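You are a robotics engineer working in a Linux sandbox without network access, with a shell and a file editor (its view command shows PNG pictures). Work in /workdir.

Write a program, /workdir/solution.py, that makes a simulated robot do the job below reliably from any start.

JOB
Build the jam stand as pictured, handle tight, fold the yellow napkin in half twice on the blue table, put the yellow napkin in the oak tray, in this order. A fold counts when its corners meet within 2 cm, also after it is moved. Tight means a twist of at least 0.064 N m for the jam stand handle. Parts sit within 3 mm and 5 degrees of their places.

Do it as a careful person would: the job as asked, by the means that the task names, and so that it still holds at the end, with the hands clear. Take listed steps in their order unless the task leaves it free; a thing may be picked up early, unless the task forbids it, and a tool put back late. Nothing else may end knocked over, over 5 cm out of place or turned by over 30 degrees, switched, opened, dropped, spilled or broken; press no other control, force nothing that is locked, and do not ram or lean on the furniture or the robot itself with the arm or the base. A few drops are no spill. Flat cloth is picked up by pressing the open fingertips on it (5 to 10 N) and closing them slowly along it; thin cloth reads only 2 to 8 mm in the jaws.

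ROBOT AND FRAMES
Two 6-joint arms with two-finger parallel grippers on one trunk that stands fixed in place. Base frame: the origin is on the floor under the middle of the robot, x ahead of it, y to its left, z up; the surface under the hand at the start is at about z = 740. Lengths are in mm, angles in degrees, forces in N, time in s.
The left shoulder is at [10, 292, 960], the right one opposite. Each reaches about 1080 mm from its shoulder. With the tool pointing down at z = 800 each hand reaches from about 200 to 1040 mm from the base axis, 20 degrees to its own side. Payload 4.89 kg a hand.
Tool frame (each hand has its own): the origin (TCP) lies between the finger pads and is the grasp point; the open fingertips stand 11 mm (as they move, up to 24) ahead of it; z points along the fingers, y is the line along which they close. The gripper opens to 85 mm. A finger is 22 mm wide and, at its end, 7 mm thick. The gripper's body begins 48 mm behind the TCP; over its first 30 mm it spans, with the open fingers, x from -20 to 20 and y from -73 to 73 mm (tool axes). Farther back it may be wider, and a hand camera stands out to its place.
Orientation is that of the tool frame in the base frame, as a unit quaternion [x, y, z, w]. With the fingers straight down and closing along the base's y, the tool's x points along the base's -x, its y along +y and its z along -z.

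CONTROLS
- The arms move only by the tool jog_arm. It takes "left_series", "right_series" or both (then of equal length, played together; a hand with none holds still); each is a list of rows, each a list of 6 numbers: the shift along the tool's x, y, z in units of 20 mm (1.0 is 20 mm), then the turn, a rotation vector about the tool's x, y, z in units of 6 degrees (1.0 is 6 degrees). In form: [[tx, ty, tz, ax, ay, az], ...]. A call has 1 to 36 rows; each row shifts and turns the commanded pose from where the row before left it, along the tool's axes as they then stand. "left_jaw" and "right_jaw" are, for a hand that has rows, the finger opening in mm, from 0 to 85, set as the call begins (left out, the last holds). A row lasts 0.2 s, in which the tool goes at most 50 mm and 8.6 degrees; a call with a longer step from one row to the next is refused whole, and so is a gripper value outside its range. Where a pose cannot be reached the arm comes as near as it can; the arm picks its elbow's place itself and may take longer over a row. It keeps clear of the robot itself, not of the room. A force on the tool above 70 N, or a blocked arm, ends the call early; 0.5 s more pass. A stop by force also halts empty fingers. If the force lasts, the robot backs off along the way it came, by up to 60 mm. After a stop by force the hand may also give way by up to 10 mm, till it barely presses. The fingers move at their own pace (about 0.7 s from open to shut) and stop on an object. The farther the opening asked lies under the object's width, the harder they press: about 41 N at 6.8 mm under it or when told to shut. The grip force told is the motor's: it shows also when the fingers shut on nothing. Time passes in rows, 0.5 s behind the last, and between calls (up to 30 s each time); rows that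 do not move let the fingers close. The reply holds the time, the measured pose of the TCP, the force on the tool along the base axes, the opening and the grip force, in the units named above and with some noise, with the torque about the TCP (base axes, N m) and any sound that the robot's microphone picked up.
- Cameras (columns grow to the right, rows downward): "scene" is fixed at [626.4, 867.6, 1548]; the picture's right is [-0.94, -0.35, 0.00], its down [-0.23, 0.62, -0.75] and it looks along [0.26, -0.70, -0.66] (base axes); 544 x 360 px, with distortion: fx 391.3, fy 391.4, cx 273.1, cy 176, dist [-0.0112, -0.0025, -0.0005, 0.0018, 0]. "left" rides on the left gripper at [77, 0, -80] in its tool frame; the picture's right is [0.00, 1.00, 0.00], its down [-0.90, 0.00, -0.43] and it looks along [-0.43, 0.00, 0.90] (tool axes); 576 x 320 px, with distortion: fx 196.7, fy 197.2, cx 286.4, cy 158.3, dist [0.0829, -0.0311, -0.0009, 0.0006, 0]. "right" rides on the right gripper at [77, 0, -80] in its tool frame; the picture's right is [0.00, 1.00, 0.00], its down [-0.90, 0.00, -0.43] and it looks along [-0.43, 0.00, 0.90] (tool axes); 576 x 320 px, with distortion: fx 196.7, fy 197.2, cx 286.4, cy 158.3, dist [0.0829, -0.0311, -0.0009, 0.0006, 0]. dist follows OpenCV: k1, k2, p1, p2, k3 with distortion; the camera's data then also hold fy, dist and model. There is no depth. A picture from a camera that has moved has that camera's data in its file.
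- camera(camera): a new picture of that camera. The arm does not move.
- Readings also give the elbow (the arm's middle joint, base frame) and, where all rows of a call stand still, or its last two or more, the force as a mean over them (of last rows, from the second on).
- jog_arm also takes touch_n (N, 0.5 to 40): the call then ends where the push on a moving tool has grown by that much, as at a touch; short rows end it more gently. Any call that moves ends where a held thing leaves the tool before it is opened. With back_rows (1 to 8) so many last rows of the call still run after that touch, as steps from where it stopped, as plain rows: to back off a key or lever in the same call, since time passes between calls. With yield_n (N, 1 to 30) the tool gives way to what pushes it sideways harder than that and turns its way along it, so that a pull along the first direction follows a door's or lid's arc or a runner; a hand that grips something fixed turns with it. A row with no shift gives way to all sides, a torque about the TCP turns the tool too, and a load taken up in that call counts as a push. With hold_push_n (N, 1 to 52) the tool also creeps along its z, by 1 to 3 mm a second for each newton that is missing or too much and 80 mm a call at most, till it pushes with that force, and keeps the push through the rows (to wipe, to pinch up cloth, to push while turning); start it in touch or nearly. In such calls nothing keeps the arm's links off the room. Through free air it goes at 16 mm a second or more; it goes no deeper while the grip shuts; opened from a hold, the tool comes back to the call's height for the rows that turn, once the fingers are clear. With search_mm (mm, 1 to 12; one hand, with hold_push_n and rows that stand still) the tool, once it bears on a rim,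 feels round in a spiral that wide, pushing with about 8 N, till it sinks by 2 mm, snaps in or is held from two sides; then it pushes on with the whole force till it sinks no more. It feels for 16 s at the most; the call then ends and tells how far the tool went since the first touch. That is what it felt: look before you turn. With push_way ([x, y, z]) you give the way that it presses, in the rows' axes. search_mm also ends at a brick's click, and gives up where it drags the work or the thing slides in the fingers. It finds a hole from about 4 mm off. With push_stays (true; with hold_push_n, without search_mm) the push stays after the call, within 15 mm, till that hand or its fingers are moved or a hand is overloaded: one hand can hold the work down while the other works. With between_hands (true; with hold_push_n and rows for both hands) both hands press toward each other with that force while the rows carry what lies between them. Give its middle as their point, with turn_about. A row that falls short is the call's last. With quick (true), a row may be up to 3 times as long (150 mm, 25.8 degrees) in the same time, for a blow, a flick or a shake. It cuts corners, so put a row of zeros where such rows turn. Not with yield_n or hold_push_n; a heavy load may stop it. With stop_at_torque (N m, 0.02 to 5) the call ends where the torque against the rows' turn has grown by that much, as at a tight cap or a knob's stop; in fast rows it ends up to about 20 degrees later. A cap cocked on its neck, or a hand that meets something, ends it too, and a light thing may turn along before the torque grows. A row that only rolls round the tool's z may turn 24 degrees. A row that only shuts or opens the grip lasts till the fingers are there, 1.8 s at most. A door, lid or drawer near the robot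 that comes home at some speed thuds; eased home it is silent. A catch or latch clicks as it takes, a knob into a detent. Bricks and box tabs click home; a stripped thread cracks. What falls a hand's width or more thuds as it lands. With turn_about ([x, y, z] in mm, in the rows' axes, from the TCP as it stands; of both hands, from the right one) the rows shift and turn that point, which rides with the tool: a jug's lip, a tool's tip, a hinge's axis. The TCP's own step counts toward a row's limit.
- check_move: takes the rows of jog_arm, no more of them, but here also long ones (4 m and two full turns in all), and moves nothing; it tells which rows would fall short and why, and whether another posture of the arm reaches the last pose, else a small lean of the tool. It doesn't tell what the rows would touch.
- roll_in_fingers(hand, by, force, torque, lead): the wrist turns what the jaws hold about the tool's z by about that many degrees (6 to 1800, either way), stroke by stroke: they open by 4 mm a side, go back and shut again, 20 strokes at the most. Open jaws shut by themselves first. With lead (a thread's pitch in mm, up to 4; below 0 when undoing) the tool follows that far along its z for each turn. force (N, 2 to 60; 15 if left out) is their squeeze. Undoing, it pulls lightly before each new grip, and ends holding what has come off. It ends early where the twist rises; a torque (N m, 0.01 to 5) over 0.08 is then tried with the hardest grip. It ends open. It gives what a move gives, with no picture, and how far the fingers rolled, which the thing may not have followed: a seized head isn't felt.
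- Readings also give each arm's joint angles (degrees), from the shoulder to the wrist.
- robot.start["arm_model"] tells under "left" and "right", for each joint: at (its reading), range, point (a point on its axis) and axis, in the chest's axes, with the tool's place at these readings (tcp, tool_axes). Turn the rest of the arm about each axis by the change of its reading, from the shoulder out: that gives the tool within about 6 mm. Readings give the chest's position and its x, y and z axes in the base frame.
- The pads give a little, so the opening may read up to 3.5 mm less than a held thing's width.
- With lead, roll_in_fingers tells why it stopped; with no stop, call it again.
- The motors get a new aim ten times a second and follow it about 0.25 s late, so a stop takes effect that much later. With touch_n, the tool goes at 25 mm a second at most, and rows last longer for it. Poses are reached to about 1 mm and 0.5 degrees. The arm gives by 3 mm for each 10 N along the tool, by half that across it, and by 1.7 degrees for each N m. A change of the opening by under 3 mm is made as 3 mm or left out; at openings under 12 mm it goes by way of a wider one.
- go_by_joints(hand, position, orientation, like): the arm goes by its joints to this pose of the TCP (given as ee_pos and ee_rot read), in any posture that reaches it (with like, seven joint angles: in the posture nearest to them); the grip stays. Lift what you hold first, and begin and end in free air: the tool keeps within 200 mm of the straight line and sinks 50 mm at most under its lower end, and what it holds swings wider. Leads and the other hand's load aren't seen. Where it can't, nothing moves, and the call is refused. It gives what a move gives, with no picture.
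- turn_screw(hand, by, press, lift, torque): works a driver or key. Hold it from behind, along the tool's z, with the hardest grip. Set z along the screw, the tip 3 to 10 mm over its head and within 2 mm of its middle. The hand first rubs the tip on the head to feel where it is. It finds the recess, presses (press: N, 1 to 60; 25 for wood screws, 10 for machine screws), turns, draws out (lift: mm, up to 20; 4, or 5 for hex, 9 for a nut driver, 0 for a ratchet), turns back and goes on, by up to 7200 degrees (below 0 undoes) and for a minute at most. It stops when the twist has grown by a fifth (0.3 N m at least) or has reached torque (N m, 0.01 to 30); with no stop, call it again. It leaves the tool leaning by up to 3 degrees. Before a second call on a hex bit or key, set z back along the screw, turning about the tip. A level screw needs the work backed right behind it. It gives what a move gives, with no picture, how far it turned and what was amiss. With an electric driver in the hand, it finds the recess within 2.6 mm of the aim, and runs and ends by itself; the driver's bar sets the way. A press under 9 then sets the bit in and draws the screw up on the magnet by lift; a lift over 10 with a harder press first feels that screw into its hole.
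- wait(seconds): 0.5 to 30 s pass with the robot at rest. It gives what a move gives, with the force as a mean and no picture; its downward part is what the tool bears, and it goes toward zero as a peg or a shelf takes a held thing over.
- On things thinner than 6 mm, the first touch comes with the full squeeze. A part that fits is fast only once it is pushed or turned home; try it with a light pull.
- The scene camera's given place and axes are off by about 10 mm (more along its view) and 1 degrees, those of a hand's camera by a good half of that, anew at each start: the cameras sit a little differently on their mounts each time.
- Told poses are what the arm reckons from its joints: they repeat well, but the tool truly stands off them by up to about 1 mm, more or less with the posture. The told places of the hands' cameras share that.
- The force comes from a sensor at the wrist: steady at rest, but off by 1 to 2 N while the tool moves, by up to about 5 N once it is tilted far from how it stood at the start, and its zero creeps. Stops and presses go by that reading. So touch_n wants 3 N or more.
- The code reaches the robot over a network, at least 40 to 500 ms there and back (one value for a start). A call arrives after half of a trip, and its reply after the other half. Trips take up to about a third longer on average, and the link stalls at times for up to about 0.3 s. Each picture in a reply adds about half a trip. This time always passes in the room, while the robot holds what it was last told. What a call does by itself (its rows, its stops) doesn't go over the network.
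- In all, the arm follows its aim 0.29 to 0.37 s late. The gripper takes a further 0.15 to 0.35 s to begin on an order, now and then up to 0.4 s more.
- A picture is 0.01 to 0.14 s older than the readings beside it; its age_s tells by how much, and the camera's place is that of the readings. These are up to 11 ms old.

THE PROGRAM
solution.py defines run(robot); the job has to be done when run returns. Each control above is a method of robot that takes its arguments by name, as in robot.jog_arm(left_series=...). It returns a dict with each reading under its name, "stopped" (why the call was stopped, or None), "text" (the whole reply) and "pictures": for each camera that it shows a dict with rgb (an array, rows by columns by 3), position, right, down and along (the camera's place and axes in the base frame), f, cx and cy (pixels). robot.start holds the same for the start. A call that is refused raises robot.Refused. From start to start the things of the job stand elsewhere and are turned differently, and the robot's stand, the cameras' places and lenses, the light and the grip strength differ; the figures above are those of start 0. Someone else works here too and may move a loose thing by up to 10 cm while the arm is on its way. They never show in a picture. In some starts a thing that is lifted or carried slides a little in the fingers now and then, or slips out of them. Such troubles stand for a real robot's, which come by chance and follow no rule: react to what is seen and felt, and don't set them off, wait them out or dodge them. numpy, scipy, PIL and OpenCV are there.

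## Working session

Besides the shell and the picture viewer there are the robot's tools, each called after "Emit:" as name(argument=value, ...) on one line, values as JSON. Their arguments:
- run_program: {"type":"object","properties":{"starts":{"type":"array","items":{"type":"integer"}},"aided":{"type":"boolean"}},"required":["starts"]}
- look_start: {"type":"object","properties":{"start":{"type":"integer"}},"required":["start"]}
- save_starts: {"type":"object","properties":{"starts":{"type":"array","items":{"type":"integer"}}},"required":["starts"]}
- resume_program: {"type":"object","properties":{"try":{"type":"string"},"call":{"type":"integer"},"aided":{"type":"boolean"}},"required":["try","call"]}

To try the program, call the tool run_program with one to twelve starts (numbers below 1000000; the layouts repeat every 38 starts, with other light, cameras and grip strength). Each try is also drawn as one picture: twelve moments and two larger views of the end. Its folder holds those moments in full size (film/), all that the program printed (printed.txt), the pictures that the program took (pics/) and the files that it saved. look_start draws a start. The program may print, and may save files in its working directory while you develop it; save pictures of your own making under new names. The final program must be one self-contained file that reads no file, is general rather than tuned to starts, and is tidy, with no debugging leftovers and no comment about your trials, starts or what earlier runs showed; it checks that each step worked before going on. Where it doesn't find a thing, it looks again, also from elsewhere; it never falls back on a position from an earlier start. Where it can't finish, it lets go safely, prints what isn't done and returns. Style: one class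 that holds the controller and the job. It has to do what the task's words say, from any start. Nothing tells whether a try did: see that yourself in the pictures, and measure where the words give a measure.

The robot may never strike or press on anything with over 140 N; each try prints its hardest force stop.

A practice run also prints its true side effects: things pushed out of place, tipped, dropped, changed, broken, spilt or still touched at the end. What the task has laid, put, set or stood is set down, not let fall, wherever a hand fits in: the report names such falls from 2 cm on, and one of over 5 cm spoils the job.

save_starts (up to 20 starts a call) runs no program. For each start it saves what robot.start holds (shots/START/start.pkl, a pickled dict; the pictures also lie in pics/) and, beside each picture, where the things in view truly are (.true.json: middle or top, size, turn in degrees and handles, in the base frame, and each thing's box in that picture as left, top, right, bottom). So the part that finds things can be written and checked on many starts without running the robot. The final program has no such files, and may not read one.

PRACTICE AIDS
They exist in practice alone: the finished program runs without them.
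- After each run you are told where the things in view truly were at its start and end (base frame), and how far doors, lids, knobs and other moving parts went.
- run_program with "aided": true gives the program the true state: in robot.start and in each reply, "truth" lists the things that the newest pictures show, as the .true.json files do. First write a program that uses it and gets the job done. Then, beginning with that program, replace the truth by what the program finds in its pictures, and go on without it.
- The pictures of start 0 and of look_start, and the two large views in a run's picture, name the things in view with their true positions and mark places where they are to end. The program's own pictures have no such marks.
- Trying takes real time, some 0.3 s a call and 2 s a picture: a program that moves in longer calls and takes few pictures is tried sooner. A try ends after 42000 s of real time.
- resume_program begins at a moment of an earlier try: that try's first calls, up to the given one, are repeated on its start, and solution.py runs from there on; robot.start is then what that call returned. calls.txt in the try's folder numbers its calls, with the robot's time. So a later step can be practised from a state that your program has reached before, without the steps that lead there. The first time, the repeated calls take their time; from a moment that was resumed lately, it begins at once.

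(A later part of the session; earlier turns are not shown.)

```bash
cd /workdir; cat src/e_stand.py src/f_napkin.py src/g_run.py src/z_end.py; cat dev/probe.py
```

```text
    # ---- Taking and setting parts ----

    def grip(self, name, foot, axes, width, source):
        """Shuts the right hand on a part and notes how the part sits in it."""
        self.stay(['right'], jaw=max(width - 11, 0))
        if abs(self.width('right') - width) > 3:
            raise self.Hitch(f'the {name} is not in the jaws')
        p, R = self.pose('right')
        self.held = SimpleNamespace(name=name, foot=(foot - p) @ R * (1, 0, 1), axes=R.T @ axes,
                                    width=width, source=source, taken=(p, R))
        if source in self.loose:
            self.loose[source] = [place for place in self.loose[source] if apart(place, p) > 35]

    def take_standing(self, name, yaws, source=None, offset=(0, 0, 0)):
        """Takes a standing part from above, with whichever of the yaws leaves the hand most room."""
        source = source or name
        height, opening, width = GRIPS[name]
        index = int(np.argmin([place[0] for place in self.loose[source]]))
        place = shifted(self.loose[source][index], offset)
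        grip = place[:3] + height * UP

        def merit(choice):
            rank, (yaw, lean) = choice
            return min(self.room([(grip, rz(yaw) @ ry(-lean) @ DOWN)], opening, but=place), 14) - rank / 10

        for lean in range(0, 40, 3):
            choices = [(yaw, lean) for yaw in yaws
                       if self.reaches('right', np.r_[grip[:2], max(960, grip[2] + 150)], rz(yaw) @ ry(-lean) @ DOWN, 8)]
            if choices:
                break
        else:
            raise self.Hitch(f'the {name} is out of reach')
        yaw, lean = max(enumerate(choices), key=merit)[1]
        self.travel(grip + 60 * UP, rz(yaw) @ ry(-lean) @ DOWN, jaw=opening)
        place = shifted(self.confirm(source, index), offset)
        if SHAPES[name].period:
            yaw = place[3]
        grip, R = place[:3] + (height + lean / 6) * UP, rz(yaw) @ ry(-lean) @ DOWN
        if self.move({'right': [(grip + 52 * UP, R), (grip, R)]}, step=5, touch_n=6):
            raise self.Hitch(f'the fingers met something on the way to the {name}')
        self.grip(name, place[:3], rz(yaw), width, source)

    def lying_grip(self, name, place, pitch):
        """How to take a lying part by its shaft, with the hand rolled round it no more than its reach demands.

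        pitch: the angle from the part's foot to the fingers; stood upright, the hand then leans by as much.
        """
        slope, height = RESTING[name]
        along = rz(place[3]) @ ry(-slope)[:, 0]
        point = place[:3] + height * UP + 12 * along
        for roll in sorted(range(-44, 45, 2), key=abs):
            down = spin(along, roll) @ unit(along * along[2] - UP)
            R = np.c_[down, np.cross(along, down), along] @ ry(-pitch) @ DOWN
            if all(self.reaches('right', point - back * R[:, 2], R, 12) for back in (15, 95)):
                return SimpleNamespace(point=point, R=R, along=along, roll=abs(roll))
        return SimpleNamespace(roll=90)

    def take_lying(self, name, width, pitch):
        source = 'lying ' + name
        plan = self.lying_grip(name, self.loose[source][0], pitch)
        if plan.roll < 45:
            self.travel(plan.point - 95 * plan.R[:, 2], plan.R, jaw=60)
            plan = self.lying_grip(name, self.confirm(source), pitch)
        if plan.roll > 45:
            raise self.Hitch(f'the {name} is out of reach')
        point, R = plan.point, plan.R
        self.move({'right': [(point - 85 * R[:, 2], R), (point - 45 * R[:, 2], R)]}, jaw=width + 11, step=15)
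        self.go('right', point - 8 * R[:, 2], R, step=2.5, touch_n=4)
        if plan.roll > 14:
            self.stay(['right'], jaw=width + 4)
            self.go('right', point - 8 * R[:, 2], R, step=2, touch_n=3)
        p, R = self.pose('right')
        x, z = np.linalg.solve(np.array([UP, plan.along]) @ R[:, ::2], [point[2] - p[2], (point - p) @ plan.along])
        if z > self.tip(width) + 2:
            raise self.Hitch(f'the fingers did not get round the {name}')
        axes = R @ (ry(-pitch) @ DOWN).T
        self.grip(name, p + R @ (x, 0, z) - (LONG / 2 + 12) * axes[:, 2], axes, width, source)
        self.go('right', p - 70 * R[:, 2], R, step=15)

    def fetch(self, name, width):
        """Lays a part that lies far out nearer by, across the arm."""
        source = 'lying ' + name
        place = self.loose[source][0]
        self.take_lying(name, width, min(range(72, 120, 9), key=lambda pitch: self.lying_grip(name, place, pitch).roll + pitch / 5))
        start, S = self.held.taken
        turn = wrap(-90 - place[3], 360)
        spots = [(min(self.room([(p, R)], width + 14), 25) - apart(p, start - (90, 0, 0)) / 20 + 10 * share, p, R)
                 for share in (0, 0.5, 1) for R in [rz(share * turn) @ S]
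                 for p in start + np.mgrid[-160:-20:15, -100:101:25, 0:1].reshape(3, -1).T]
        p, R = next(((p, R) for _, p, R in sorted(spots, key=lambda spot: -spot[0])
                     if self.reaches('right', p + 60 * UP, R)), self.held.taken)
        self.travel(p + 40 * UP, R)
        self.touch_down(p, R, 10, 6)
        self.release()
        self.survey()

    def check_held(self):
        if abs(self.width('right') - self.held.width) > 3.5:
            raise self.Hitch(f'the {self.held.name} has slipped out')

    def holding_at(self, place, yaw):
        """The pose of the right hand that stands the held part upright at a place."""
        R = rz(yaw) @ self.held.axes.T
        return place[:3] - R @ self.held.foot, R

    def bring(self, offset, yaw, height):
        """Carries the held part to above its seat, looks at the base again and gives the pose that seats it."""
        self.check_held()
        for _ in range(2):
            base = self.loose['base'][0]
            p, R = self.holding_at(shifted(base, offset), base[3] + yaw)
            self.travel(p + height * UP, R)
            self.check_held()
            try:
                base = self.confirm('base')
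                return self.holding_at(shifted(base, offset), base[3] + yaw)
            except self.Hitch:
                self.find_base_again()
        raise self.Hitch('the base does not stay in its place')

    def find_base_again(self):
        """Looks for the base from higher up, with the held part out of the way."""
        old = self.loose['base'][0]
        p, R = self.aim['right']
        self.move({'right': [(np.r_[p[:2], 1000], R)]})
        for shift in ((110, 0), (110, -100), (110, 100), (190, 0)):
            self.travel(np.r_[old[:2] + shift, 1020], DOWN)
            found = self.search(self.look('right'), 'base', old, 150)
            if found:
                self.loose['base'] = found[:1]
                return
        raise self.Hitch('the base is not found')

    def touch_down(self, p, R, above, below):
        """Lowers the right hand past a pose until it bears on something. Tells how far above the pose that is."""
        start = self.aim['right'][0]
        self.move({'right': [(np.r_[start[:2], max(start[2], p[2] + above)], None), (p + above * UP, R)]}, step=12)
        self.go('right', p - below * UP, R, step=2, touch_n=5)
        self.check_held()
        return self.pose('right')[0][2] - p[2]

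    def seat(self, p, R, depth):
        """Lowers the held part into a seat of some depth, feeling round for it if it lands on the rim."""
        above, heights = depth + 8, []
        for poke in POKES:
            heights.append(self.touch_down(p + np.r_[poke, 0], R, above, 8))
            if heights[-1] < max(0.45 * depth, max(heights) - 0.55 * depth):
                return
            if heights[-1] > min(heights) + 0.55 * depth:
                self.touch_down(p + np.r_[POKES[int(np.argmin(heights))], 0], R, heights[-1] + 3, 8)
                return
            above = heights[-1] + 3
        raise self.Hitch(f'the {self.held.name} does not go into its seat')

    def release(self):
        """Opens the right hand and draws it back from the part."""
        held, self.held = self.held, None
        self.stay(['right'], jaw=held.width + 14)
        p, R = self.aim['right']
        self.go('right', p - 60 * (R[:, 2] if R[2, 2] > -0.5 else -UP), step=20)

    def recover(self):
        """Puts back what the right hand still holds, and takes both hands up and away."""
        p, R = self.aim['right']
        self.go('right', p + 25 * UP, step=15)
        if self.held and abs(self.width('right') - self.held.width) < 3.5:
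            p, R = self.held.taken
            self.travel(p + 40 * UP - 20 * R[:, 2] * (R[2, 2] > -0.98), R)
            self.touch_down(p, R, 22, 6)
            self.release()
        self.held = None
        self.stay(['right'], jaw=min(self.width('right') + 12, 85))
        p, R = self.aim['left']
        self.move({'left': [(np.r_[p[:2], max(p[2], 900)], R)] + self.park('left')})
        p, R = self.aim['right']
        self.move({'right': [(p - 40 * R[:, 2], R), (np.r_[min(p[0], 880), p[1], 1000], R)]})
        self.loose = {name: [] for name in self.due}

    def persist(self, step, *arguments):
        """Does one step of the stand; after a hitch, clears up, looks again and repeats it."""
        for tries_left in (3, 2, 1, 0):
            try:
                return step(*arguments)
            except self.Hitch:
                self.recover()
                if not tries_left:
                    raise

    def fitted(self, name, offset, source):
        self.due[source] -= 1
        self.riders['base'].append((name, offset))

    # ---- The jam stand ----

    def stand_handle(self):
        """Stands the handle on the start of the stud's thread."""
        self.survey()
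        if self.lying_grip('handle', self.loose['lying handle'][0], 72).roll > 26:
            self.fetch('handle', 9.7)
        self.take_lying('handle', 9.7, 72)
        p, R = self.bring((0, 0, BASE_TOP + THREAD), 5 - self.loose['base'][0][3], 32)
        error = self.touch_down(p + (0, 14, -THREAD), R, 14, 12)
        self.seat(p + error * UP, R, STUD - THREAD)
        self.release()
        self.fitted('handle', (0, 0, BASE_TOP), 'lying handle')

    def tighten_handle(self):
        """Screws the handle down by its knob while the left hand holds the base."""
        base = self.loose['base'][0]
        self.travel(base[:3] + 215 * UP, rz(30) @ DOWN, jaw=85)
        base = self.confirm('base')
        R = rz(-55) @ ry(-40) @ DOWN @ rz(-90)
        spot = shifted(base, (0, 50, RECESS_FLOOR))[:3]
        self.move({'left': [((600, 60, 980), rz(20) @ DOWN), self.by_tips(spot + 90 * UP - 50 * R[:, 2], R),
                            self.by_tips(spot + 22 * UP, R)]}, jaw=0)
        self.go('left', *self.by_tips(spot - 5 * UP, R), step=3, touch_n=4)
        self.stay(['left'], hold_push_n=12, push_stays=True, push_way=(-UP @ R).tolist())
        self.go('right', base[:3] + (BASE_TOP + LONG - 5) * UP, jaw=45, step=20)
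        self.stay(['right'], jaw=25)
        if self.width('right') < 26:
            raise self.Hitch('the handle is not standing on its stud')
        for _ in range(2):
            self.send(self.robot.roll_in_fingers, ['right'], hand='right', by=1440, force=15, torque=0.1, lead=1.0)
            if self.reply['stopped']:
                break
        if 'rose to the torque' not in (self.reply['stopped'] or ''):
            raise self.Hitch('the handle does not get tight')
        self.go('right', self.aim['right'][0] + 60 * UP, jaw=50, step=20)
        p = self.aim['left'][0]
        self.move({'left': [(p + 40 * UP, R), (p + 90 * UP - 50 * R[:, 2], R), ((600, 60, 980), rz(20) @ DOWN)] + self.park('left')})

    def fit_round(self, name, side, level, depth):
        """Sets a pot into its recess or a lid onto its pot."""
        self.survey()
        self.take_standing(name, [-side * yaw for yaw in (45, 60, 30, 75, 15, 90, 0, -15, -30, -45, -60, -75, -90)])
        offset = (0, side * RECESS_AT, level)
        self.seat(*self.bring(offset, -side * 90, depth + 22), depth)
        self.release()
        self.fitted(name, offset, name)
        self.inspect(name, offset)

    def fit_spoon(self, side):
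        """Moves a spoon from the block into a hole of the base."""
        self.survey()
        rider = self.riders['block'][0]
        self.take_standing('spoon', [self.loose['block'][0][3]], 'block', rider[1])
        self.riders['block'].remove(rider)
        offset, depth = (side * HOLE_AT, 0, HOLE_FLOOR), BASE_TOP - HOLE_FLOOR
        self.seat(*self.bring(offset, 0, depth + 22), depth)
        self.release()
        self.riders['base'].append(('spoon', offset))
        self.inspect('spoon', offset)

    def inspect(self, name, offset):
        """Checks by sight that a part sits in its place on the base."""
        view = self.look('right')
        base = self.refine(view, 'base', self.loose['base'][0], play=(2, 2, 0, 1))[0]
        due = shifted(base, offset)
        place, sight, match = self.refine(view, name, due, play=(10, 10, 10, 0))
        return place - due, sight, match

    def build_stand(self):
        self.calibrate('right')
        self.persist(self.stand_handle)
        self.persist(self.tighten_handle)
        for name, side in POTS.items():
            self.persist(self.fit_round, name, side, RECESS_FLOOR, BASE_TOP - RECESS_FLOOR)
        for side in POTS.values():
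            self.persist(self.fit_round, 'lid', side, RECESS_FLOOR + POT_HEIGHT - LID_PLUG, LID_PLUG)
        for side in (1, -1):
            self.persist(self.fit_spoon, side)
        self.survey()

    # ---- The napkin ----

    def find_table_edge(self, views):
        """The x of the table's near edge, from the views that were taken above the table."""
        points = self.grid((600, self.napkin.centre[1]), 150, TABLE, 0.5)[:, ::20]
        edges = []
        for view in views:
            blue, seen = self.sample(view, view.colours['table'], points)
            rise = gaussian_filter1d(blue, 4, axis=0, order=1)
            found = [points[i, j, 0] for j, i in enumerate(rise[:450].argmax(0))
                     if seen[max(i - 12, 0):i + 12, j].all() and rise[i, j] > 0.05]
            if len(found) > 8 and view.eye[0] > np.median(found) + 10:
                edges.append(np.median(found))
        if not edges:
            raise self.Hitch('the edge of the table is not found')
        return np.median(edges)

    def look_at_napkin(self, hand, centre, z=TABLE + 2):
        """The folded napkin, seen from above; from a second place too if it is not all in sight."""
        views = []
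        for shift, distance in (((0, 0, 0), 300), ((60, 40 * SIDE[hand], 0), 330)):
            self.go(hand, *self.overlook(hand, np.r_[centre[:2], TABLE] + shift, distance), jaw=85)
            views.append(self.look(hand))
            napkin = self.cloth(views, centre, z)
            if napkin is not None and napkin.whole:
                break
        if napkin is None:
            raise self.Hitch('the napkin is not found')
< truncated lines 302-321 >
...< 0.8]
            if not hands:
                return
        raise self.Hitch('the napkin can not be pinched up')

    def take_at_edge(self, y, R, least):
        """Shuts the left hand, from below and above, on all the layers that hang over the table's edge."""
        rim = self.table_edge - 1 - 11 * abs(R[0, 0])
        upper = R[:, 1] * np.sign(R[2, 1]) * 31
        for inward in (0, 2, 4):
            way = ((rim - 56, 18), (rim - 41, -23), (rim + inward, -23), (rim + inward, -14))
            self.move({'left': [self.by_tips(np.array([x, y, TABLE + z]) + upper, R, 62) for x, z in way]}, jaw=62, step=30)
            self.go('left', *self.by_tips((rim + inward, y, TABLE + 3), R), jaw=0, step=4)
            self.stay(['left'], rows=1)
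            if self.width('left') >= least:
                return
            self.stay(['left'], jaw=30)
        raise self.Hitch('the corners of the napkin are not all in the jaws')

    def fold_once(self):
        """Lifts the napkin by its middle line and lays it down doubled, its corners just over the table's edge."""
        views = self.calibrate('left')
        self.napkin = self.cloth(views, self.aim['left'][0])
        self.table_edge = self.find_table_edge(views)
        turns = {hand: rz(-SIDE[hand] * 90) @ DOWN for hand in HANDS}
        for _ in range(3):
            napkin = self.napkin
            half, length = napkin.size[1] / 2 - INSET, napkin.size[0] / 2

            def both(x, y, z, yaw=0, tilt=0):
                return {hand: self.by_tips((x, y, TABLE + z) + SIDE[hand] * half * rz(yaw)[:, 1], rz(yaw) @ ry(tilt) @ turns[hand])
                        for hand in HANDS}

            over = both(*napkin.centre[:2], 190, napkin.yaw)
            self.move({hand: [over[hand]] for hand in HANDS}, jaw=85)
            self.napkin = self.cloth([self.look(hand) for hand in HANDS], napkin.centre)
            if self.napkin is None:
                raise self.Hitch('the napkin is not found')
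            if apart(self.napkin.centre, napkin.centre) < 8:
                break
        (x, y, _), yaw, edge = napkin.centre, napkin.yaw, self.table_edge
        self.pinch_up({hand: np.array([x, y, TABLE + 1]) + SIDE[hand] * half * rz(yaw)[:, 1] for hand in HANDS},
                      {hand: rz(yaw) @ turns[hand] for hand in HANDS})
        crest = edge - OVERHANG + length - INSET
        for way, step in (([(x, y, length + 10, yaw), (edge - 27, y, length + 10)], 25),
                          ([(edge - 27, y, length - 81), (edge + 23, y, length - 96, 0, 7), (edge + 88, y, 44, 0, 20),
                            (crest, y, 9, 0, 25)], 15)):
            self.move({hand: [both(*stop)[hand] for stop in way] for hand in HANDS}, step=step)
            if min(map(self.width, HANDS)) < 0.8:
                raise self.Hitch('the napkin has slipped out')
        self.stay(['left'], jaw=25)
        p, R = self.aim['left']
        self.move({'left': [(p - 25 * R[:, 2] + 10 * UP, R), (p + 90 * UP, R)]}, step=30)
        self.napkin = self.look_at_napkin('left', (edge + 80, y + 60))
        return np.array([crest, y - half]), half, length

    def fold_again(self, crest, half):
        """Turns the right half over onto the left: the left hand leads its corners, the right hand its crease."""
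        right, left = self.sides_at_edge(self.napkin)
        start, span = right + INSET, left - right - 2 * INSET - 2
        level, upright = ry(-70) @ rz(-90) @ DOWN, rz(90) @ DOWN
        self.move({'left': [((640, right + 280, 880), ry(-30) @ rz(-60) @ DOWN), ((560, right + 210, 830), ry(-60) @ rz(-90) @ DOWN)]}, jaw=62)
        self.take_at_edge(start, level, 0.8)
        ways = {hand: [] for hand in HANDS}
        for k in range(1, 17):
            angle = 180 * k / 16
            done = k / 32 + (1 - np.cos(np.radians(angle))) / 4
            z = TABLE + min(200 * np.sqrt(done * (1 - done)) if done < 0.5 else 100, 0.6 * (1 - done) * span)
            ways['left'].append(self.by_tips((self.table_edge - 1, start + span * done, z + 3 + 11 * done), level @ rz(-angle)))
            ways['right'].append(self.by_tips(np.r_[crest + (-10 * min(1, k / 3), (2 * half - 2) * done), z + 9],
                                              spin((1, -1, 0), 12 * done) @ ry(25 * max(0, 1 - k / 5)) @ rz(-angle) @ upright))
        self.move(ways, step=20)
        for hand, opening, way in (('left', 14, ((-35, 0, 0), (-50, 0, 60))), ('right', 22, ((0, 0, 30), (-40, -60, 100)))):
            self.stay([hand], jaw=opening)
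            self.move({hand: [(self.aim[hand][0] + shift, None) for shift in way]}, step=15)
        self.napkin = self.look_at_napkin('right', (self.table_edge + 80, left - 110))

    def find_tray(self):
        for x, y in ((850, 400), (950, 400), (750, 450), (850, 250)):
            self.go('left', *self.overlook('left', (x, y, TABLE), 420), jaw=85)
            found = self.search(self.look('left'), 'tray', (x, y), 200)
            if found:
                return found[0]
        raise self.Hitch('the tray is not found')

    def lay_in_tray(self, tray):
        """Takes all four corners together, draws the napkin over the rim and lays it out in the tray."""
        y = self.sides_at_edge(self.napkin)[1] - 2 - INSET
        R = self.aim['left'][1]
        self.move({'left': [((530, y, 820), R)], 'right': [((640, -150, 980), DOWN)]}, jaw=50)
        self.take_at_edge(y, R, 2.3)
        corner, way_in = shifted(tray, (66, 66, 5))[:3], rz(45 + tray[3])[:, 0]
        lean = next((lean for lean in range(0, 45, 2)
                     if self.reaches('left', corner + 32 * UP, ry(-lean) @ rz(tray[3]) @ DOWN, 38)), 45)
        R, raised, start = ry(-lean) @ rz(tray[3]) @ DOWN, ry(-45) @ rz(90) @ DOWN, np.array([self.table_edge - 27, y, TABLE])
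        self.move({'left': [self.by_tips(start + (0, 15, 30), raised), self.by_tips(start + (0, 60, 70), rz(-30) @ raised)]
                   + [self.by_tips(corner - back * way_in + height * UP, R) for back, height in ((170, 66), (90, 30), (0, 8))]}, step=15)
        self.go('left', *self.by_tips(corner + 11 * UP, R, 14), jaw=14)
        self.stay(['left'], rows=2)
        self.move({'left': [self.by_tips(corner + shift - 30 * R[:, 2], R, 20) for shift in (11 * UP + 8 * way_in, 90 * UP)]}, step=15)
        self.napkin = self.look_at_napkin('left', tray, TABLE + 8)

    # ---- The whole job ----

    def do(self):
        self.build_stand()
        self.move({'right': self.park('right')})
        tray = self.find_tray()
        crest, half, length = self.fold_once()
        self.fold_again(crest, half)
        self.lay_in_tray(tray)
        self.move({hand: self.park(hand) for hand in HANDS})


def run(robot):
    Job(robot).do()


# ======== development probe ========
import pickle, traceback, sys, copy
np.set_printoptions(precision=1, suppress=True, linewidth=220)
LOG = open('log.txt', 'w', buffering=1)
def log(*a): print(*a, file=LOG)
NAMES = dict(base='jam stand base', block='spoon block', lid='jam pot lid', marmalade='marmalade pot', raspberry='raspberry jam pot', handle='jam stand handle', tray='napkin tray', spoon='jam spoon')
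NAMES['lying handle'] = 'jam stand handle'; NAMES['lying spoon'] = 'jam spoon'
def callers():
    f, out = sys._getframe(2), []
    while f:
        if f.f_code.co_name not in ('send', 'jog', 'move', 'go', 'stay', 'persist', 'do', 'run', 'build_stand', '<listcomp>', 'look') and isinstance(f.f_locals.get('self'), Job): out.append(f.f_code.co_name)
        f = f.f_back
    out = [x for i, x in enumerate(out) if i == 0 or x != out[i-1]]
    return '<'.join(out[:3])
class Probe(Job):
    n = 0; truth = []; calls = 0
    def send(self, control, hands, **a):
        self.calls += 1
        try: Job.send(self, control, hands, **a)
        except self.Hitch as e: self.calls -= 1; log('REFUSED', callers(), e); raise
        l = self.reply
        extra = [x for x in l['text'].split('\n') if not x.startswith(('left_', 'right_', 'chest', 'time_s', 'left joints', 'right joints', 'stopped'))]
        for h in hands:
            log(self.calls, h[0].upper(), l['time_s'], callers(), l[h+'_ee_pos'], 'F', l.get(h+'_mean force', l[h+'_force']), 'w', l[h+'_width'], l[h+'_gripper_force'], (l['stopped'] or '').replace('\n', ' ')[:110], extra or '')
    def look(self, hand):
        got = self.robot.camera(camera=hand); self.calls += 1; self.truth = got.get('truth') or []
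        d = dict(got['pictures'][hand]); d['reply'] = {k: v for k, v in self.reply.items() if k != 'pictures'}; d['truth'] = self.truth
        view = self.make_view(hand, got['pictures'][hand])
        d['state'] = copy.deepcopy({k: getattr(self, k) for k in ('mounting', 'blue', 'loose', 'riders', 'due', 'held', 'table_edge')})
        pickle.dump(d, open('p%03d_%s_%s.pkl' % (self.calls, hand, callers().replace('<', '-')), 'wb'))
        log(self.calls, 'LOOK', hand, callers())
        for t in self.truth:
            if t['name'] == 'yellow napkin' and self.table_edge:
                c = np.array(t['own_corners']); log('   NAP spread %.0f' % max(np.linalg.norm(a-b) for a in c for b in c), 'AD %.0f BC %.0f' % (np.linalg.norm(c[0]-c[3]), np.linalg.norm(c[1]-c[2])), c.astype(int).tolist(), t['top_z'])
        return view
    def true(self, name, place):
        T = [t for t in self.truth if t['name'] == NAMES[name]]
        if not T: return ''
        t = min(T, key=lambda t: apart(t.get('centre', t.get('top')), place))
        return 'off %s yaw %.1f z %s tilt %s' % (place[:2] - t.get('centre', t.get('top'))[:2], wrap(place[3] - t['yaw'] - 90, 90 if name == 'tray' else 180), t.get('foot_top_z'), t.get('tilt'))
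    def refine(self, view, name, guess, **o):
        r = Job.refine(self, view, name, guess, **o)
        if sys._getframe(1).f_code.co_name != 'search' and 'survey' not in callers().split('<')[0]: log('   FIT', name, r[0], 'moved', r[0] - guess, 'sight %.2f match %.2f' % r[1:], self.true(name, r[0]))
        return r
    def survey(self, *a):
        v = Job.survey(self, *a)
        for n, ps in self.loose.items():
            for p in ps: log('   AT', n, p, self.true(n, p))
        return v
    def cloth(self, *a, **k):
        r = Job.cloth(self, *a, **k); log('   CLOTH', r and (r.centre, round(r.yaw, 1), r.size, r.whole)); return r
    def solve_mounting(self, *a):
        r = Job.solve_mounting(self, *a); log('   MOUNT', r); return r
    def touch_down(self, *a, **k):
        r = Job.touch_down(self, *a, **k); log('   TOUCH %.1f' % r); return r
    def recover(self):
        log('HITCH', repr(sys.exc_info()[1])); Job.recover(self)
def run(robot):
    j = Probe(robot)
    try: j.do()
    except Exception: log('FAILED', traceback.format_exc()); print(traceback.format_exc()[-600:])
    log('END', j.reply['time_s'])
```

```bash
cd /workdir; sed -n 30,62p src/f_napkin.py; echo ------; cat dev/x1.py dev/which.py dev/xs.sh dev/h.py; cat dev/pokes.py; cat dev/dry2.py
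```

```text
    def sides_at_edge(self, napkin):
        """The y of the napkin's right and left side where it crosses the edge of the table."""
        near = napkin.points[abs(napkin.points[:, 0] - self.table_edge - 16) < 10, 1]
        if len(near) < 200:
            raise self.Hitch('the napkin does not reach the edge of the table')
        low, high = np.percentile(near, [2, 98])
        return low - (high - low) / 48, high + (high - low) / 48

    def pinch_up(self, points, turns):
        """Pinches flat cloth with each hand."""
        hands = HANDS
        for force in (8, 10, 13):
            self.move({hand: [self.by_tips(points[hand] + height * UP, turns[hand], 30) for height in (25, 3)]
                       for hand in hands}, jaw=30, step=30)
            self.stay(hands, rows=4, hold_push_n=force)
            self.stay(hands, jaw=0, rows=4, hold_push_n=force)
            self.move({hand: [self.by_tips(points[hand] + 15 * UP, turns[hand])] for hand in hands}, jaw=0, step=8)
            hands = [hand for hand in hands if self.width(hand) < 0.8]
            if not hands:
                return
        raise self.Hitch('the napkin can not be pinched up')

    def take_at_edge(self, y, R, least):
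        """Shuts the left hand, from below and above, on all the layers that hang over the table's edge."""
        rim = self.table_edge - 1 - 11 * abs(R[0, 0])
        upper = R[:, 1] * np.sign(R[2, 1]) * 31
        for inward in (0, 2, 4):
            way = ((rim - 56, 18), (rim - 41, -23), (rim + inward, -23), (rim + inward, -14))
            self.move({'left': [self.by_tips(np.array([x, y, TABLE + z]) + upper, R, 62) for x, z in way]}, jaw=62, step=30)
            self.go('left', *self.by_tips((rim + inward, y, TABLE + 3), R), jaw=0, step=4)
            self.stay(['left'], rows=1)
            if self.width('left') >= least:
------
VARS = {s: v for s, v in zip((0, 1, 2, 3, 4, 5, 6, 7, 8, 9, 11, 14), [(W, i) for W in (30, 42, 54) for i in (9, 13, 20, 26)])}
class Exp(Probe):
    def corners(self, cam):
        self.look(cam) if cam != 'scene' else setattr(self, 'truth', self.robot.camera(camera='scene')['truth'])
        return np.array([t for t in self.truth if t['name'] == 'yellow napkin'][0]['own_corners'], float)
    def do(self):
        W, inset = VARS[which(self.robot)]; log('VAR', W, inset); self.table_edge = edge = 601.7
        A, B, C, D = self.corners('scene')
        ex = unit(D-A+C-B); yaw = np.degrees(np.arctan2(ex[1], ex[0])); mid = (A+B+C+D)/4 + 2.5*ex
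        half = np.linalg.norm(A+D-B-C)/4 - inset; length = np.linalg.norm(D+C-A-B)/4; x, y = mid[:2]
        turns = {hand: rz(-SIDE[hand] * 90) @ DOWN for hand in HANDS}
        def both(x, y, z, yaw=0, tilt=0, w=0):
            return {hand: self.by_tips((x, y, TABLE + z) + SIDE[hand] * half * rz(yaw)[:, 1], rz(yaw) @ ry(tilt) @ turns[hand], w) for hand in HANDS}
        def path(way, **o): self.move({hand: [both(*stop)[hand] for stop in way] for hand in HANDS}, **o)
        self.move({h: [(np.array([780, 25 + SIDE[h]*220, 950]), turns[h])] for h in HANDS})
        path([(x, y, 70, yaw, 0, W), (x, y, 4, yaw, 0, W)], jaw=W, step=30)
        self.stay(HANDS, rows=4, hold_push_n=8)
        self.stay(HANDS, jaw=7, rows=4, hold_push_n=8)
        self.stay(HANDS, jaw=0, rows=2)
        crest = edge - OVERHANG + length - W/2
        path([(x, y, 16, yaw)], step=8)
        path([(x, y, length + 25 - W/2, yaw), (edge - 27, y, length + 25 - W/2)], step=25)
        path([(edge - 27, y, length - 66 - W/2), (edge + 23, y, length - 81 - W/2, 0, 7), (crest - 76, y, 44, 0, 20), (crest, y, 9, 0, 25)], step=15)
        self.stay(['left'], jaw=25)
        p, R = self.aim['left']
        self.move({'left': [(p - 25 * R[:, 2] + 10 * UP, R), (p + 90 * UP, R), self.overlook('left', (edge + 60, y + 60, TABLE), 300)]}, step=30)
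        c = self.corners('left')
        self.sides_at_edge = lambda n: ((c[1, 1] + c[2, 1])/2 + 2, (c[0, 1] + c[3, 1])/2 - 2)
        self.look_at_napkin = lambda h, centre: (self.go(h, *self.overlook(h, np.r_[centre, TABLE] - (20, 0, 0), 300)), self.look(h))
        self.fold_again(np.array([crest, y - half]), half)
def run(robot):
    j = Exp(robot)
    try: j.do()
    except Exception: log('FAILED', traceback.format_exc()); print(traceback.format_exc()[-300:])
    log('END', j.reply['time_s'])
STARTS = {0: (554.7, 82.4), 1: (542.6, 140.2), 2: (706.5, 256.8), 3: (622.7, 186.1), 4: (577.7, 197.0), 5: (536.0, 163.5), 6: (610.4, 135.9), 7: (587.1, 142.1), 8: (551.0, 103.2), 9: (616.3, 210.7), 10: (545.3, 130.1), 11: (642.8, 183.2), 12: (550.8, 105.9), 13: (551.9, 98.2), 14: (540.4, 145.5), 15: (533.1, 172.2), 16: (674.0, 182.8), 17: (553.6, 86.8), 18: (615.3, 127.4), 19: (647.2, 140.7), 20: (551.6, 102.4), 21: (662.3, 221.1), 22: (554.8, 79.8), 23: (601.2, 160.9), 24: (542.6, 141.5), 25: (542.2, 142.6), 26: (537.6, 158.5), 27: (651.0, 225.2), 28: (591.9, 147.5), 29: (540.2, 149.1), 30: (531.4, 178.0), 31: (625.5, 185.0), 32: (606.2, 134.3), 33: (537.1, 162.5), 34: (639.0, 101.0), 35: (551.9, 95.0), 36: (580.5, 181.2), 37: (668.8, 233.5), 38: (535.7, 165.2), 39: (548.6, 116.7)}
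def which(robot):
    p = robot.start["left_ee_pos"]; return min(STARTS, key=lambda k: abs(STARTS[k][0]-p[0]) + abs(STARTS[k][1]-p[1]))
for d in $(ls -d runs/$1_* | sort -t t -k3 -n); do echo "== ${d#*start} $(grep VAR $d/log.txt)  $(grep -E '^(5|6|9) [LR]' $d/log.txt | sed 's/.* w //' | tr -s ' \n' ' ' | cut -c1-90)"; grep NAP $d/log.txt | cut -c1-150; grep -E "fold_again \[" $d/log.txt | sed -n 2,3p | cut -c1-110; done
"""offline harness"""
import sys, pickle, glob, numpy as np, os
sys.path.insert(0,'/workdir/dev')
np.set_printoptions(precision=2, suppress=True, linewidth=200)
src=''.join(open(f).read() for f in sorted(glob.glob('/workdir/src/[a-y]_*.py')))
exec(compile(src,'job','exec'), globals())
FIX=pickle.load(open('/workdir/dev/fix.pkl','rb'))
class _R:
    start=pickle.load(open('/workdir/shots/0/start.pkl','rb'))
class Off(Job):
    def __init__(s): Job.__init__(s,_R)
    def load(s,f):
        d=pickle.load(open(f,'rb')); h='left' if '_left' in os.path.basename(f) else 'right'; s.reply=d['reply']
        for k,v in d.get('state',{}).items(): setattr(s,k,v)
        v=s.make_view(h,d); v.truth=d.get('truth') or []; v.reply=d['reply']; return v
def job(s):
    j=Off(); j.mounting={h:FIX[s,h] for h in HANDS}; j.load(f'/workdir/runs/017_start{s}/p01_right_cal.pkl'); j.load(f'/workdir/runs/017_start{s}/p09_left_cal.pkl'); return j
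NAMES = dict(base='jam stand base', block='spoon block', lid='jam pot lid', marmalade='marmalade pot', raspberry='raspberry jam pot', handle='jam stand handle', tray='napkin tray', spoon='jam spoon')
NAMES['lying handle']='jam stand handle'; NAMES['lying spoon']='jam spoon'
def true(T,k):
    out=[]
    for t in T:
        if t['name']==NAMES[k]:
            if k in('lying handle','lying spoon') and t['tilt']<45 or k in('handle','spoon') and t['tilt']>45: continue
            c=t.get('centre',t.get('top')); z=740 if k in('tray','lying handle','lying spoon') else t['foot_top_z'][0]
            out.append(np.r_[c[:2],z,t['yaw']+90])
    return out
def draw(j,v,items,scale=3):
    im=cv2.resize(v.rgb.astype(np.uint8),None,fx=scale,fy=scale,interpolation=cv2.INTER_CUBIC)
    for n,p in items:
        for u in j.project(v,j.outline(v,j.placed(SHAPES[n].bodies,p))[0]): cv2.circle(im,tuple(int(x) for x in (u+.5)*scale),1,(0,255,0),-1)
    cs,_=cv2.findContours(np.uint8(~v.free),0,1); cv2.drawContours(im,[c*scale for c in cs],-1,(255,0,255),1)
    return im
import sys,re,glob,numpy as np
np.set_printoptions(precision=1,suppress=True,linewidth=250)
for d in sys.argv[1:]:
    print(d)
    cur=None; last=None; name=None
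    for l in open(d+'/log.txt'):
        m=re.match(r'\s+FIT (\w+( handle| spoon)?) ',l)
        if m and m.group(1)!='base': name=m.group(1)
        m=re.match(r'\d+ R [\d.]+ (\S+) \[([^\]]*)\]',l)
        if m:
            last=np.array(eval(m.group(2))); who=m.group(1)
            if 'seat' not in who and cur:
                e=cur[-1][0]; print('  ',nm,len(cur),' '.join('%.1f(%.1f)'%(h,np.hypot(*(p-e)[:2])) for p,h in cur)); cur=None
        m=re.match(r'\s+TOUCH (\S+)',l)
        if m and 'seat' in who:
            if not cur: cur=[]; nm=name
            cur.append((last,float(m.group(1))))
"""kinematic dry run with vision replaced by a simple world"""
import sys, os, pickle, json, glob, traceback, numpy as np
sys.path.insert(0,'/workdir/dev')
exec(open('/workdir/dev/h.py').read())
from kin import Arm
Rot=Rotation
def truth(n):
    T={}
    for f in sorted(glob.glob(f'/workdir/shots/{n}/pics/*.true.json')):
        d=json.load(open(f)); d=d if isinstance(d,list) else d['things']
        for t in d: T[t['name'],str(t.get('centre',t.get('top')))]=t
    return list(T.values())
class Fake:
    class Refused(Exception): pass
    def __init__(s,n):
        s.start=pickle.load(open(f'/workdir/shots/{n}/start.pkl','rb')); s.k=0; s.t=0; s.n=n
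        s.arm={h:Arm(s.start,h) for h in HANDS}; s.q={h:s.arm[h].q0.copy() for h in s.arm}; s.w={h:85 for h in HANDS}
        s.p={h:(np.array(s.start[h+'_ee_pos'],float),Rot.from_quat(s.start[h+'_ee_rot']).as_matrix()) for h in s.arm}
    def reply(s,stop=None):
        d={k:v for k,v in s.start.items() if k!='pictures'}; d.update(stopped=stop,text='',time_s=round(s.t,1))
        for h in s.arm: d[h+'_ee_pos']=s.p[h][0].tolist(); d[h+'_ee_rot']=Rot.from_matrix(s.p[h][1]).as_quat().tolist(); d[h+'_width']=s.w[h]
        return d
    def roll_in_fingers(s,**a): s.t+=95; s.w['right']=36; return s.reply('the twist at the wrist rose to the torque asked for')
    def jog_arm(s,**a):
        json.dumps(a); s.k+=1; n=max(len(a.get(h+'_series',[])) for h in s.arm); s.t+=.2*n+.8; bad={}; near=1e9
        f,names=sys._getframe(),[]
        while f: names.append(f.f_code.co_name); (f.f_code.co_name=='grip' and s.__dict__.update(gw=f.f_locals['width'])); f=f.f_back
        for h in HANDS:
            if h+'_jaw' in a:
                s.w[h]=a[h+'_jaw']
                if 'grip' in names: s.w[h]=s.gw
                elif a[h+'_jaw']==0: s.w[h]=2.6
                elif a[h+'_jaw']==25 and 'tighten_handle' in names: s.w[h]=28
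        for i in range(n):
            W={}
            for h in s.arm:
                if h+'_series' in a:
                    r=np.array(a[h+'_series'][i]); assert np.linalg.norm(r[:3])<2.5 and np.linalg.norm(r[3:])<8.6/6
                    p,R=s.p[h]; s.p[h]=p+R@r[:3]*20,R@Rot.from_rotvec(r[3:]*6,degrees=True).as_matrix()
                    q,ok=s.arm[h].ik(*s.p[h],s.q[h]); lim=(q<s.arm[h].lim[:,0])|(q>s.arm[h].lim[:,1]); jump=np.abs(q-s.q[h]).max(); s.q[h]=q
                    if not ok or lim.any() or q[2]<6 or jump>28: bad.setdefault(h,(i,n,ok,lim.any(),s.p[h][0].round(),q.round(),round(jump)))
                x,R,P,A=s.arm[h].fk(s.q[h]); W[h]=np.vstack([np.linspace(P[j],P[j+1],6) for j in range(2,5)]+[np.linspace(P[5],x-90*R[:,2],5)])
                low=W[h][W[h][:,0]>560][:,2].min(initial=1e9)
                if low<800: bad.setdefault(h+'low',(i,round(low)))
            near=min(near,np.linalg.norm(W['left'][:,None]-W['right'][None],axis=2).min())
        if bad or near<150: print(s.n,'call',s.k,'<'.join(x for x in names[1:-3] if x not in('send','jog','move','go','persist')),bad,'near',round(near))
        return s.reply()
class Dry(Job):
    def world(s,T,shift=(0,0)):
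        s.W={n:true(T,n) for n in list(s.due)+['tray']}
        if not s.W['block']: s.W['block']=[np.mean(true(T,'spoon'),0)]
        for n in s.W:
            for p in s.W[n]: p[2]=740; p[3]=wrap(p[3],SHAPES[n].period or 360)
        for p in s.W['lying handle']:
            if np.sin(np.radians(p[3]))>0: p[3]=wrap(p[3]+180,360)
        s.W['base'][0][:2]+=shift; s.stage=0
    def look(s,h): s.robot.t+=.3; return None
    def solve_mounting(s,*a): return np.zeros(6)
    def find_table_edge(s,v): return 602
    def cloth(s,views,centre,z=742):
        return SimpleNamespace(centre=np.array([835,25,742.]),yaw=7,size=np.array([357,347.]),whole=True,points=None)
    def sides_at_edge(s,n):
        s.stage+=1; return (-150,200) if s.stage==1 else (25,200)
    def refine(s,view,name,guess,**o): return np.array(guess),1,1
    def search(s,view,name,centre,reach): return [p.copy() for p in s.W[name]]
    def grip(s,name,foot,axes,width,source):
        Job.grip(s,name,foot,axes,width,source)
        if source!='block': s.W[source]=[p for p in s.W[source] if apart(p,s.pose('right')[0])>35]
    def release(s):
        if s.held.name=='handle' and sys._getframe(1).f_code.co_name=='fetch':
            p,R=s.pose('right'); c=p+R@(s.held.foot+58*s.held.axes[:,2]); a=R@s.held.axes[:,2]; s.W['lying handle']=[np.r_[c[:2],740,np.degrees(np.arctan2(a[1],a[0]))]]; print('   fetched to',s.W['lying handle'], s.lying_grip('handle',s.W['lying handle'][0],72).roll)
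        Job.release(s)
    def touch_down(s,p,R,above,below): Job.touch_down(s,p,R,above,0); return 0
    def go(s,h,p,R=None,**o):
        if o.get('touch_n')==4 and h=='right': p=p-4*R[:,2]
        return Job.go(s,h,p,R,**o)
    def recover(s): traceback.print_exc(); raise SystemExit
if __name__=='__main__':
    for n in map(int,sys.argv[1:]):
        f=Fake(n); j=Dry(f); j.world(truth(n),eval(os.environ.get('SH','(0,0)')))
        if not all(j.W[k] for k in j.W if j.due.get(k,1)): print(n,'incomplete truth'); continue
        try: j.do()
        except SystemExit: pass
        print(n,'time',round(f.t),'calls',f.k)
```

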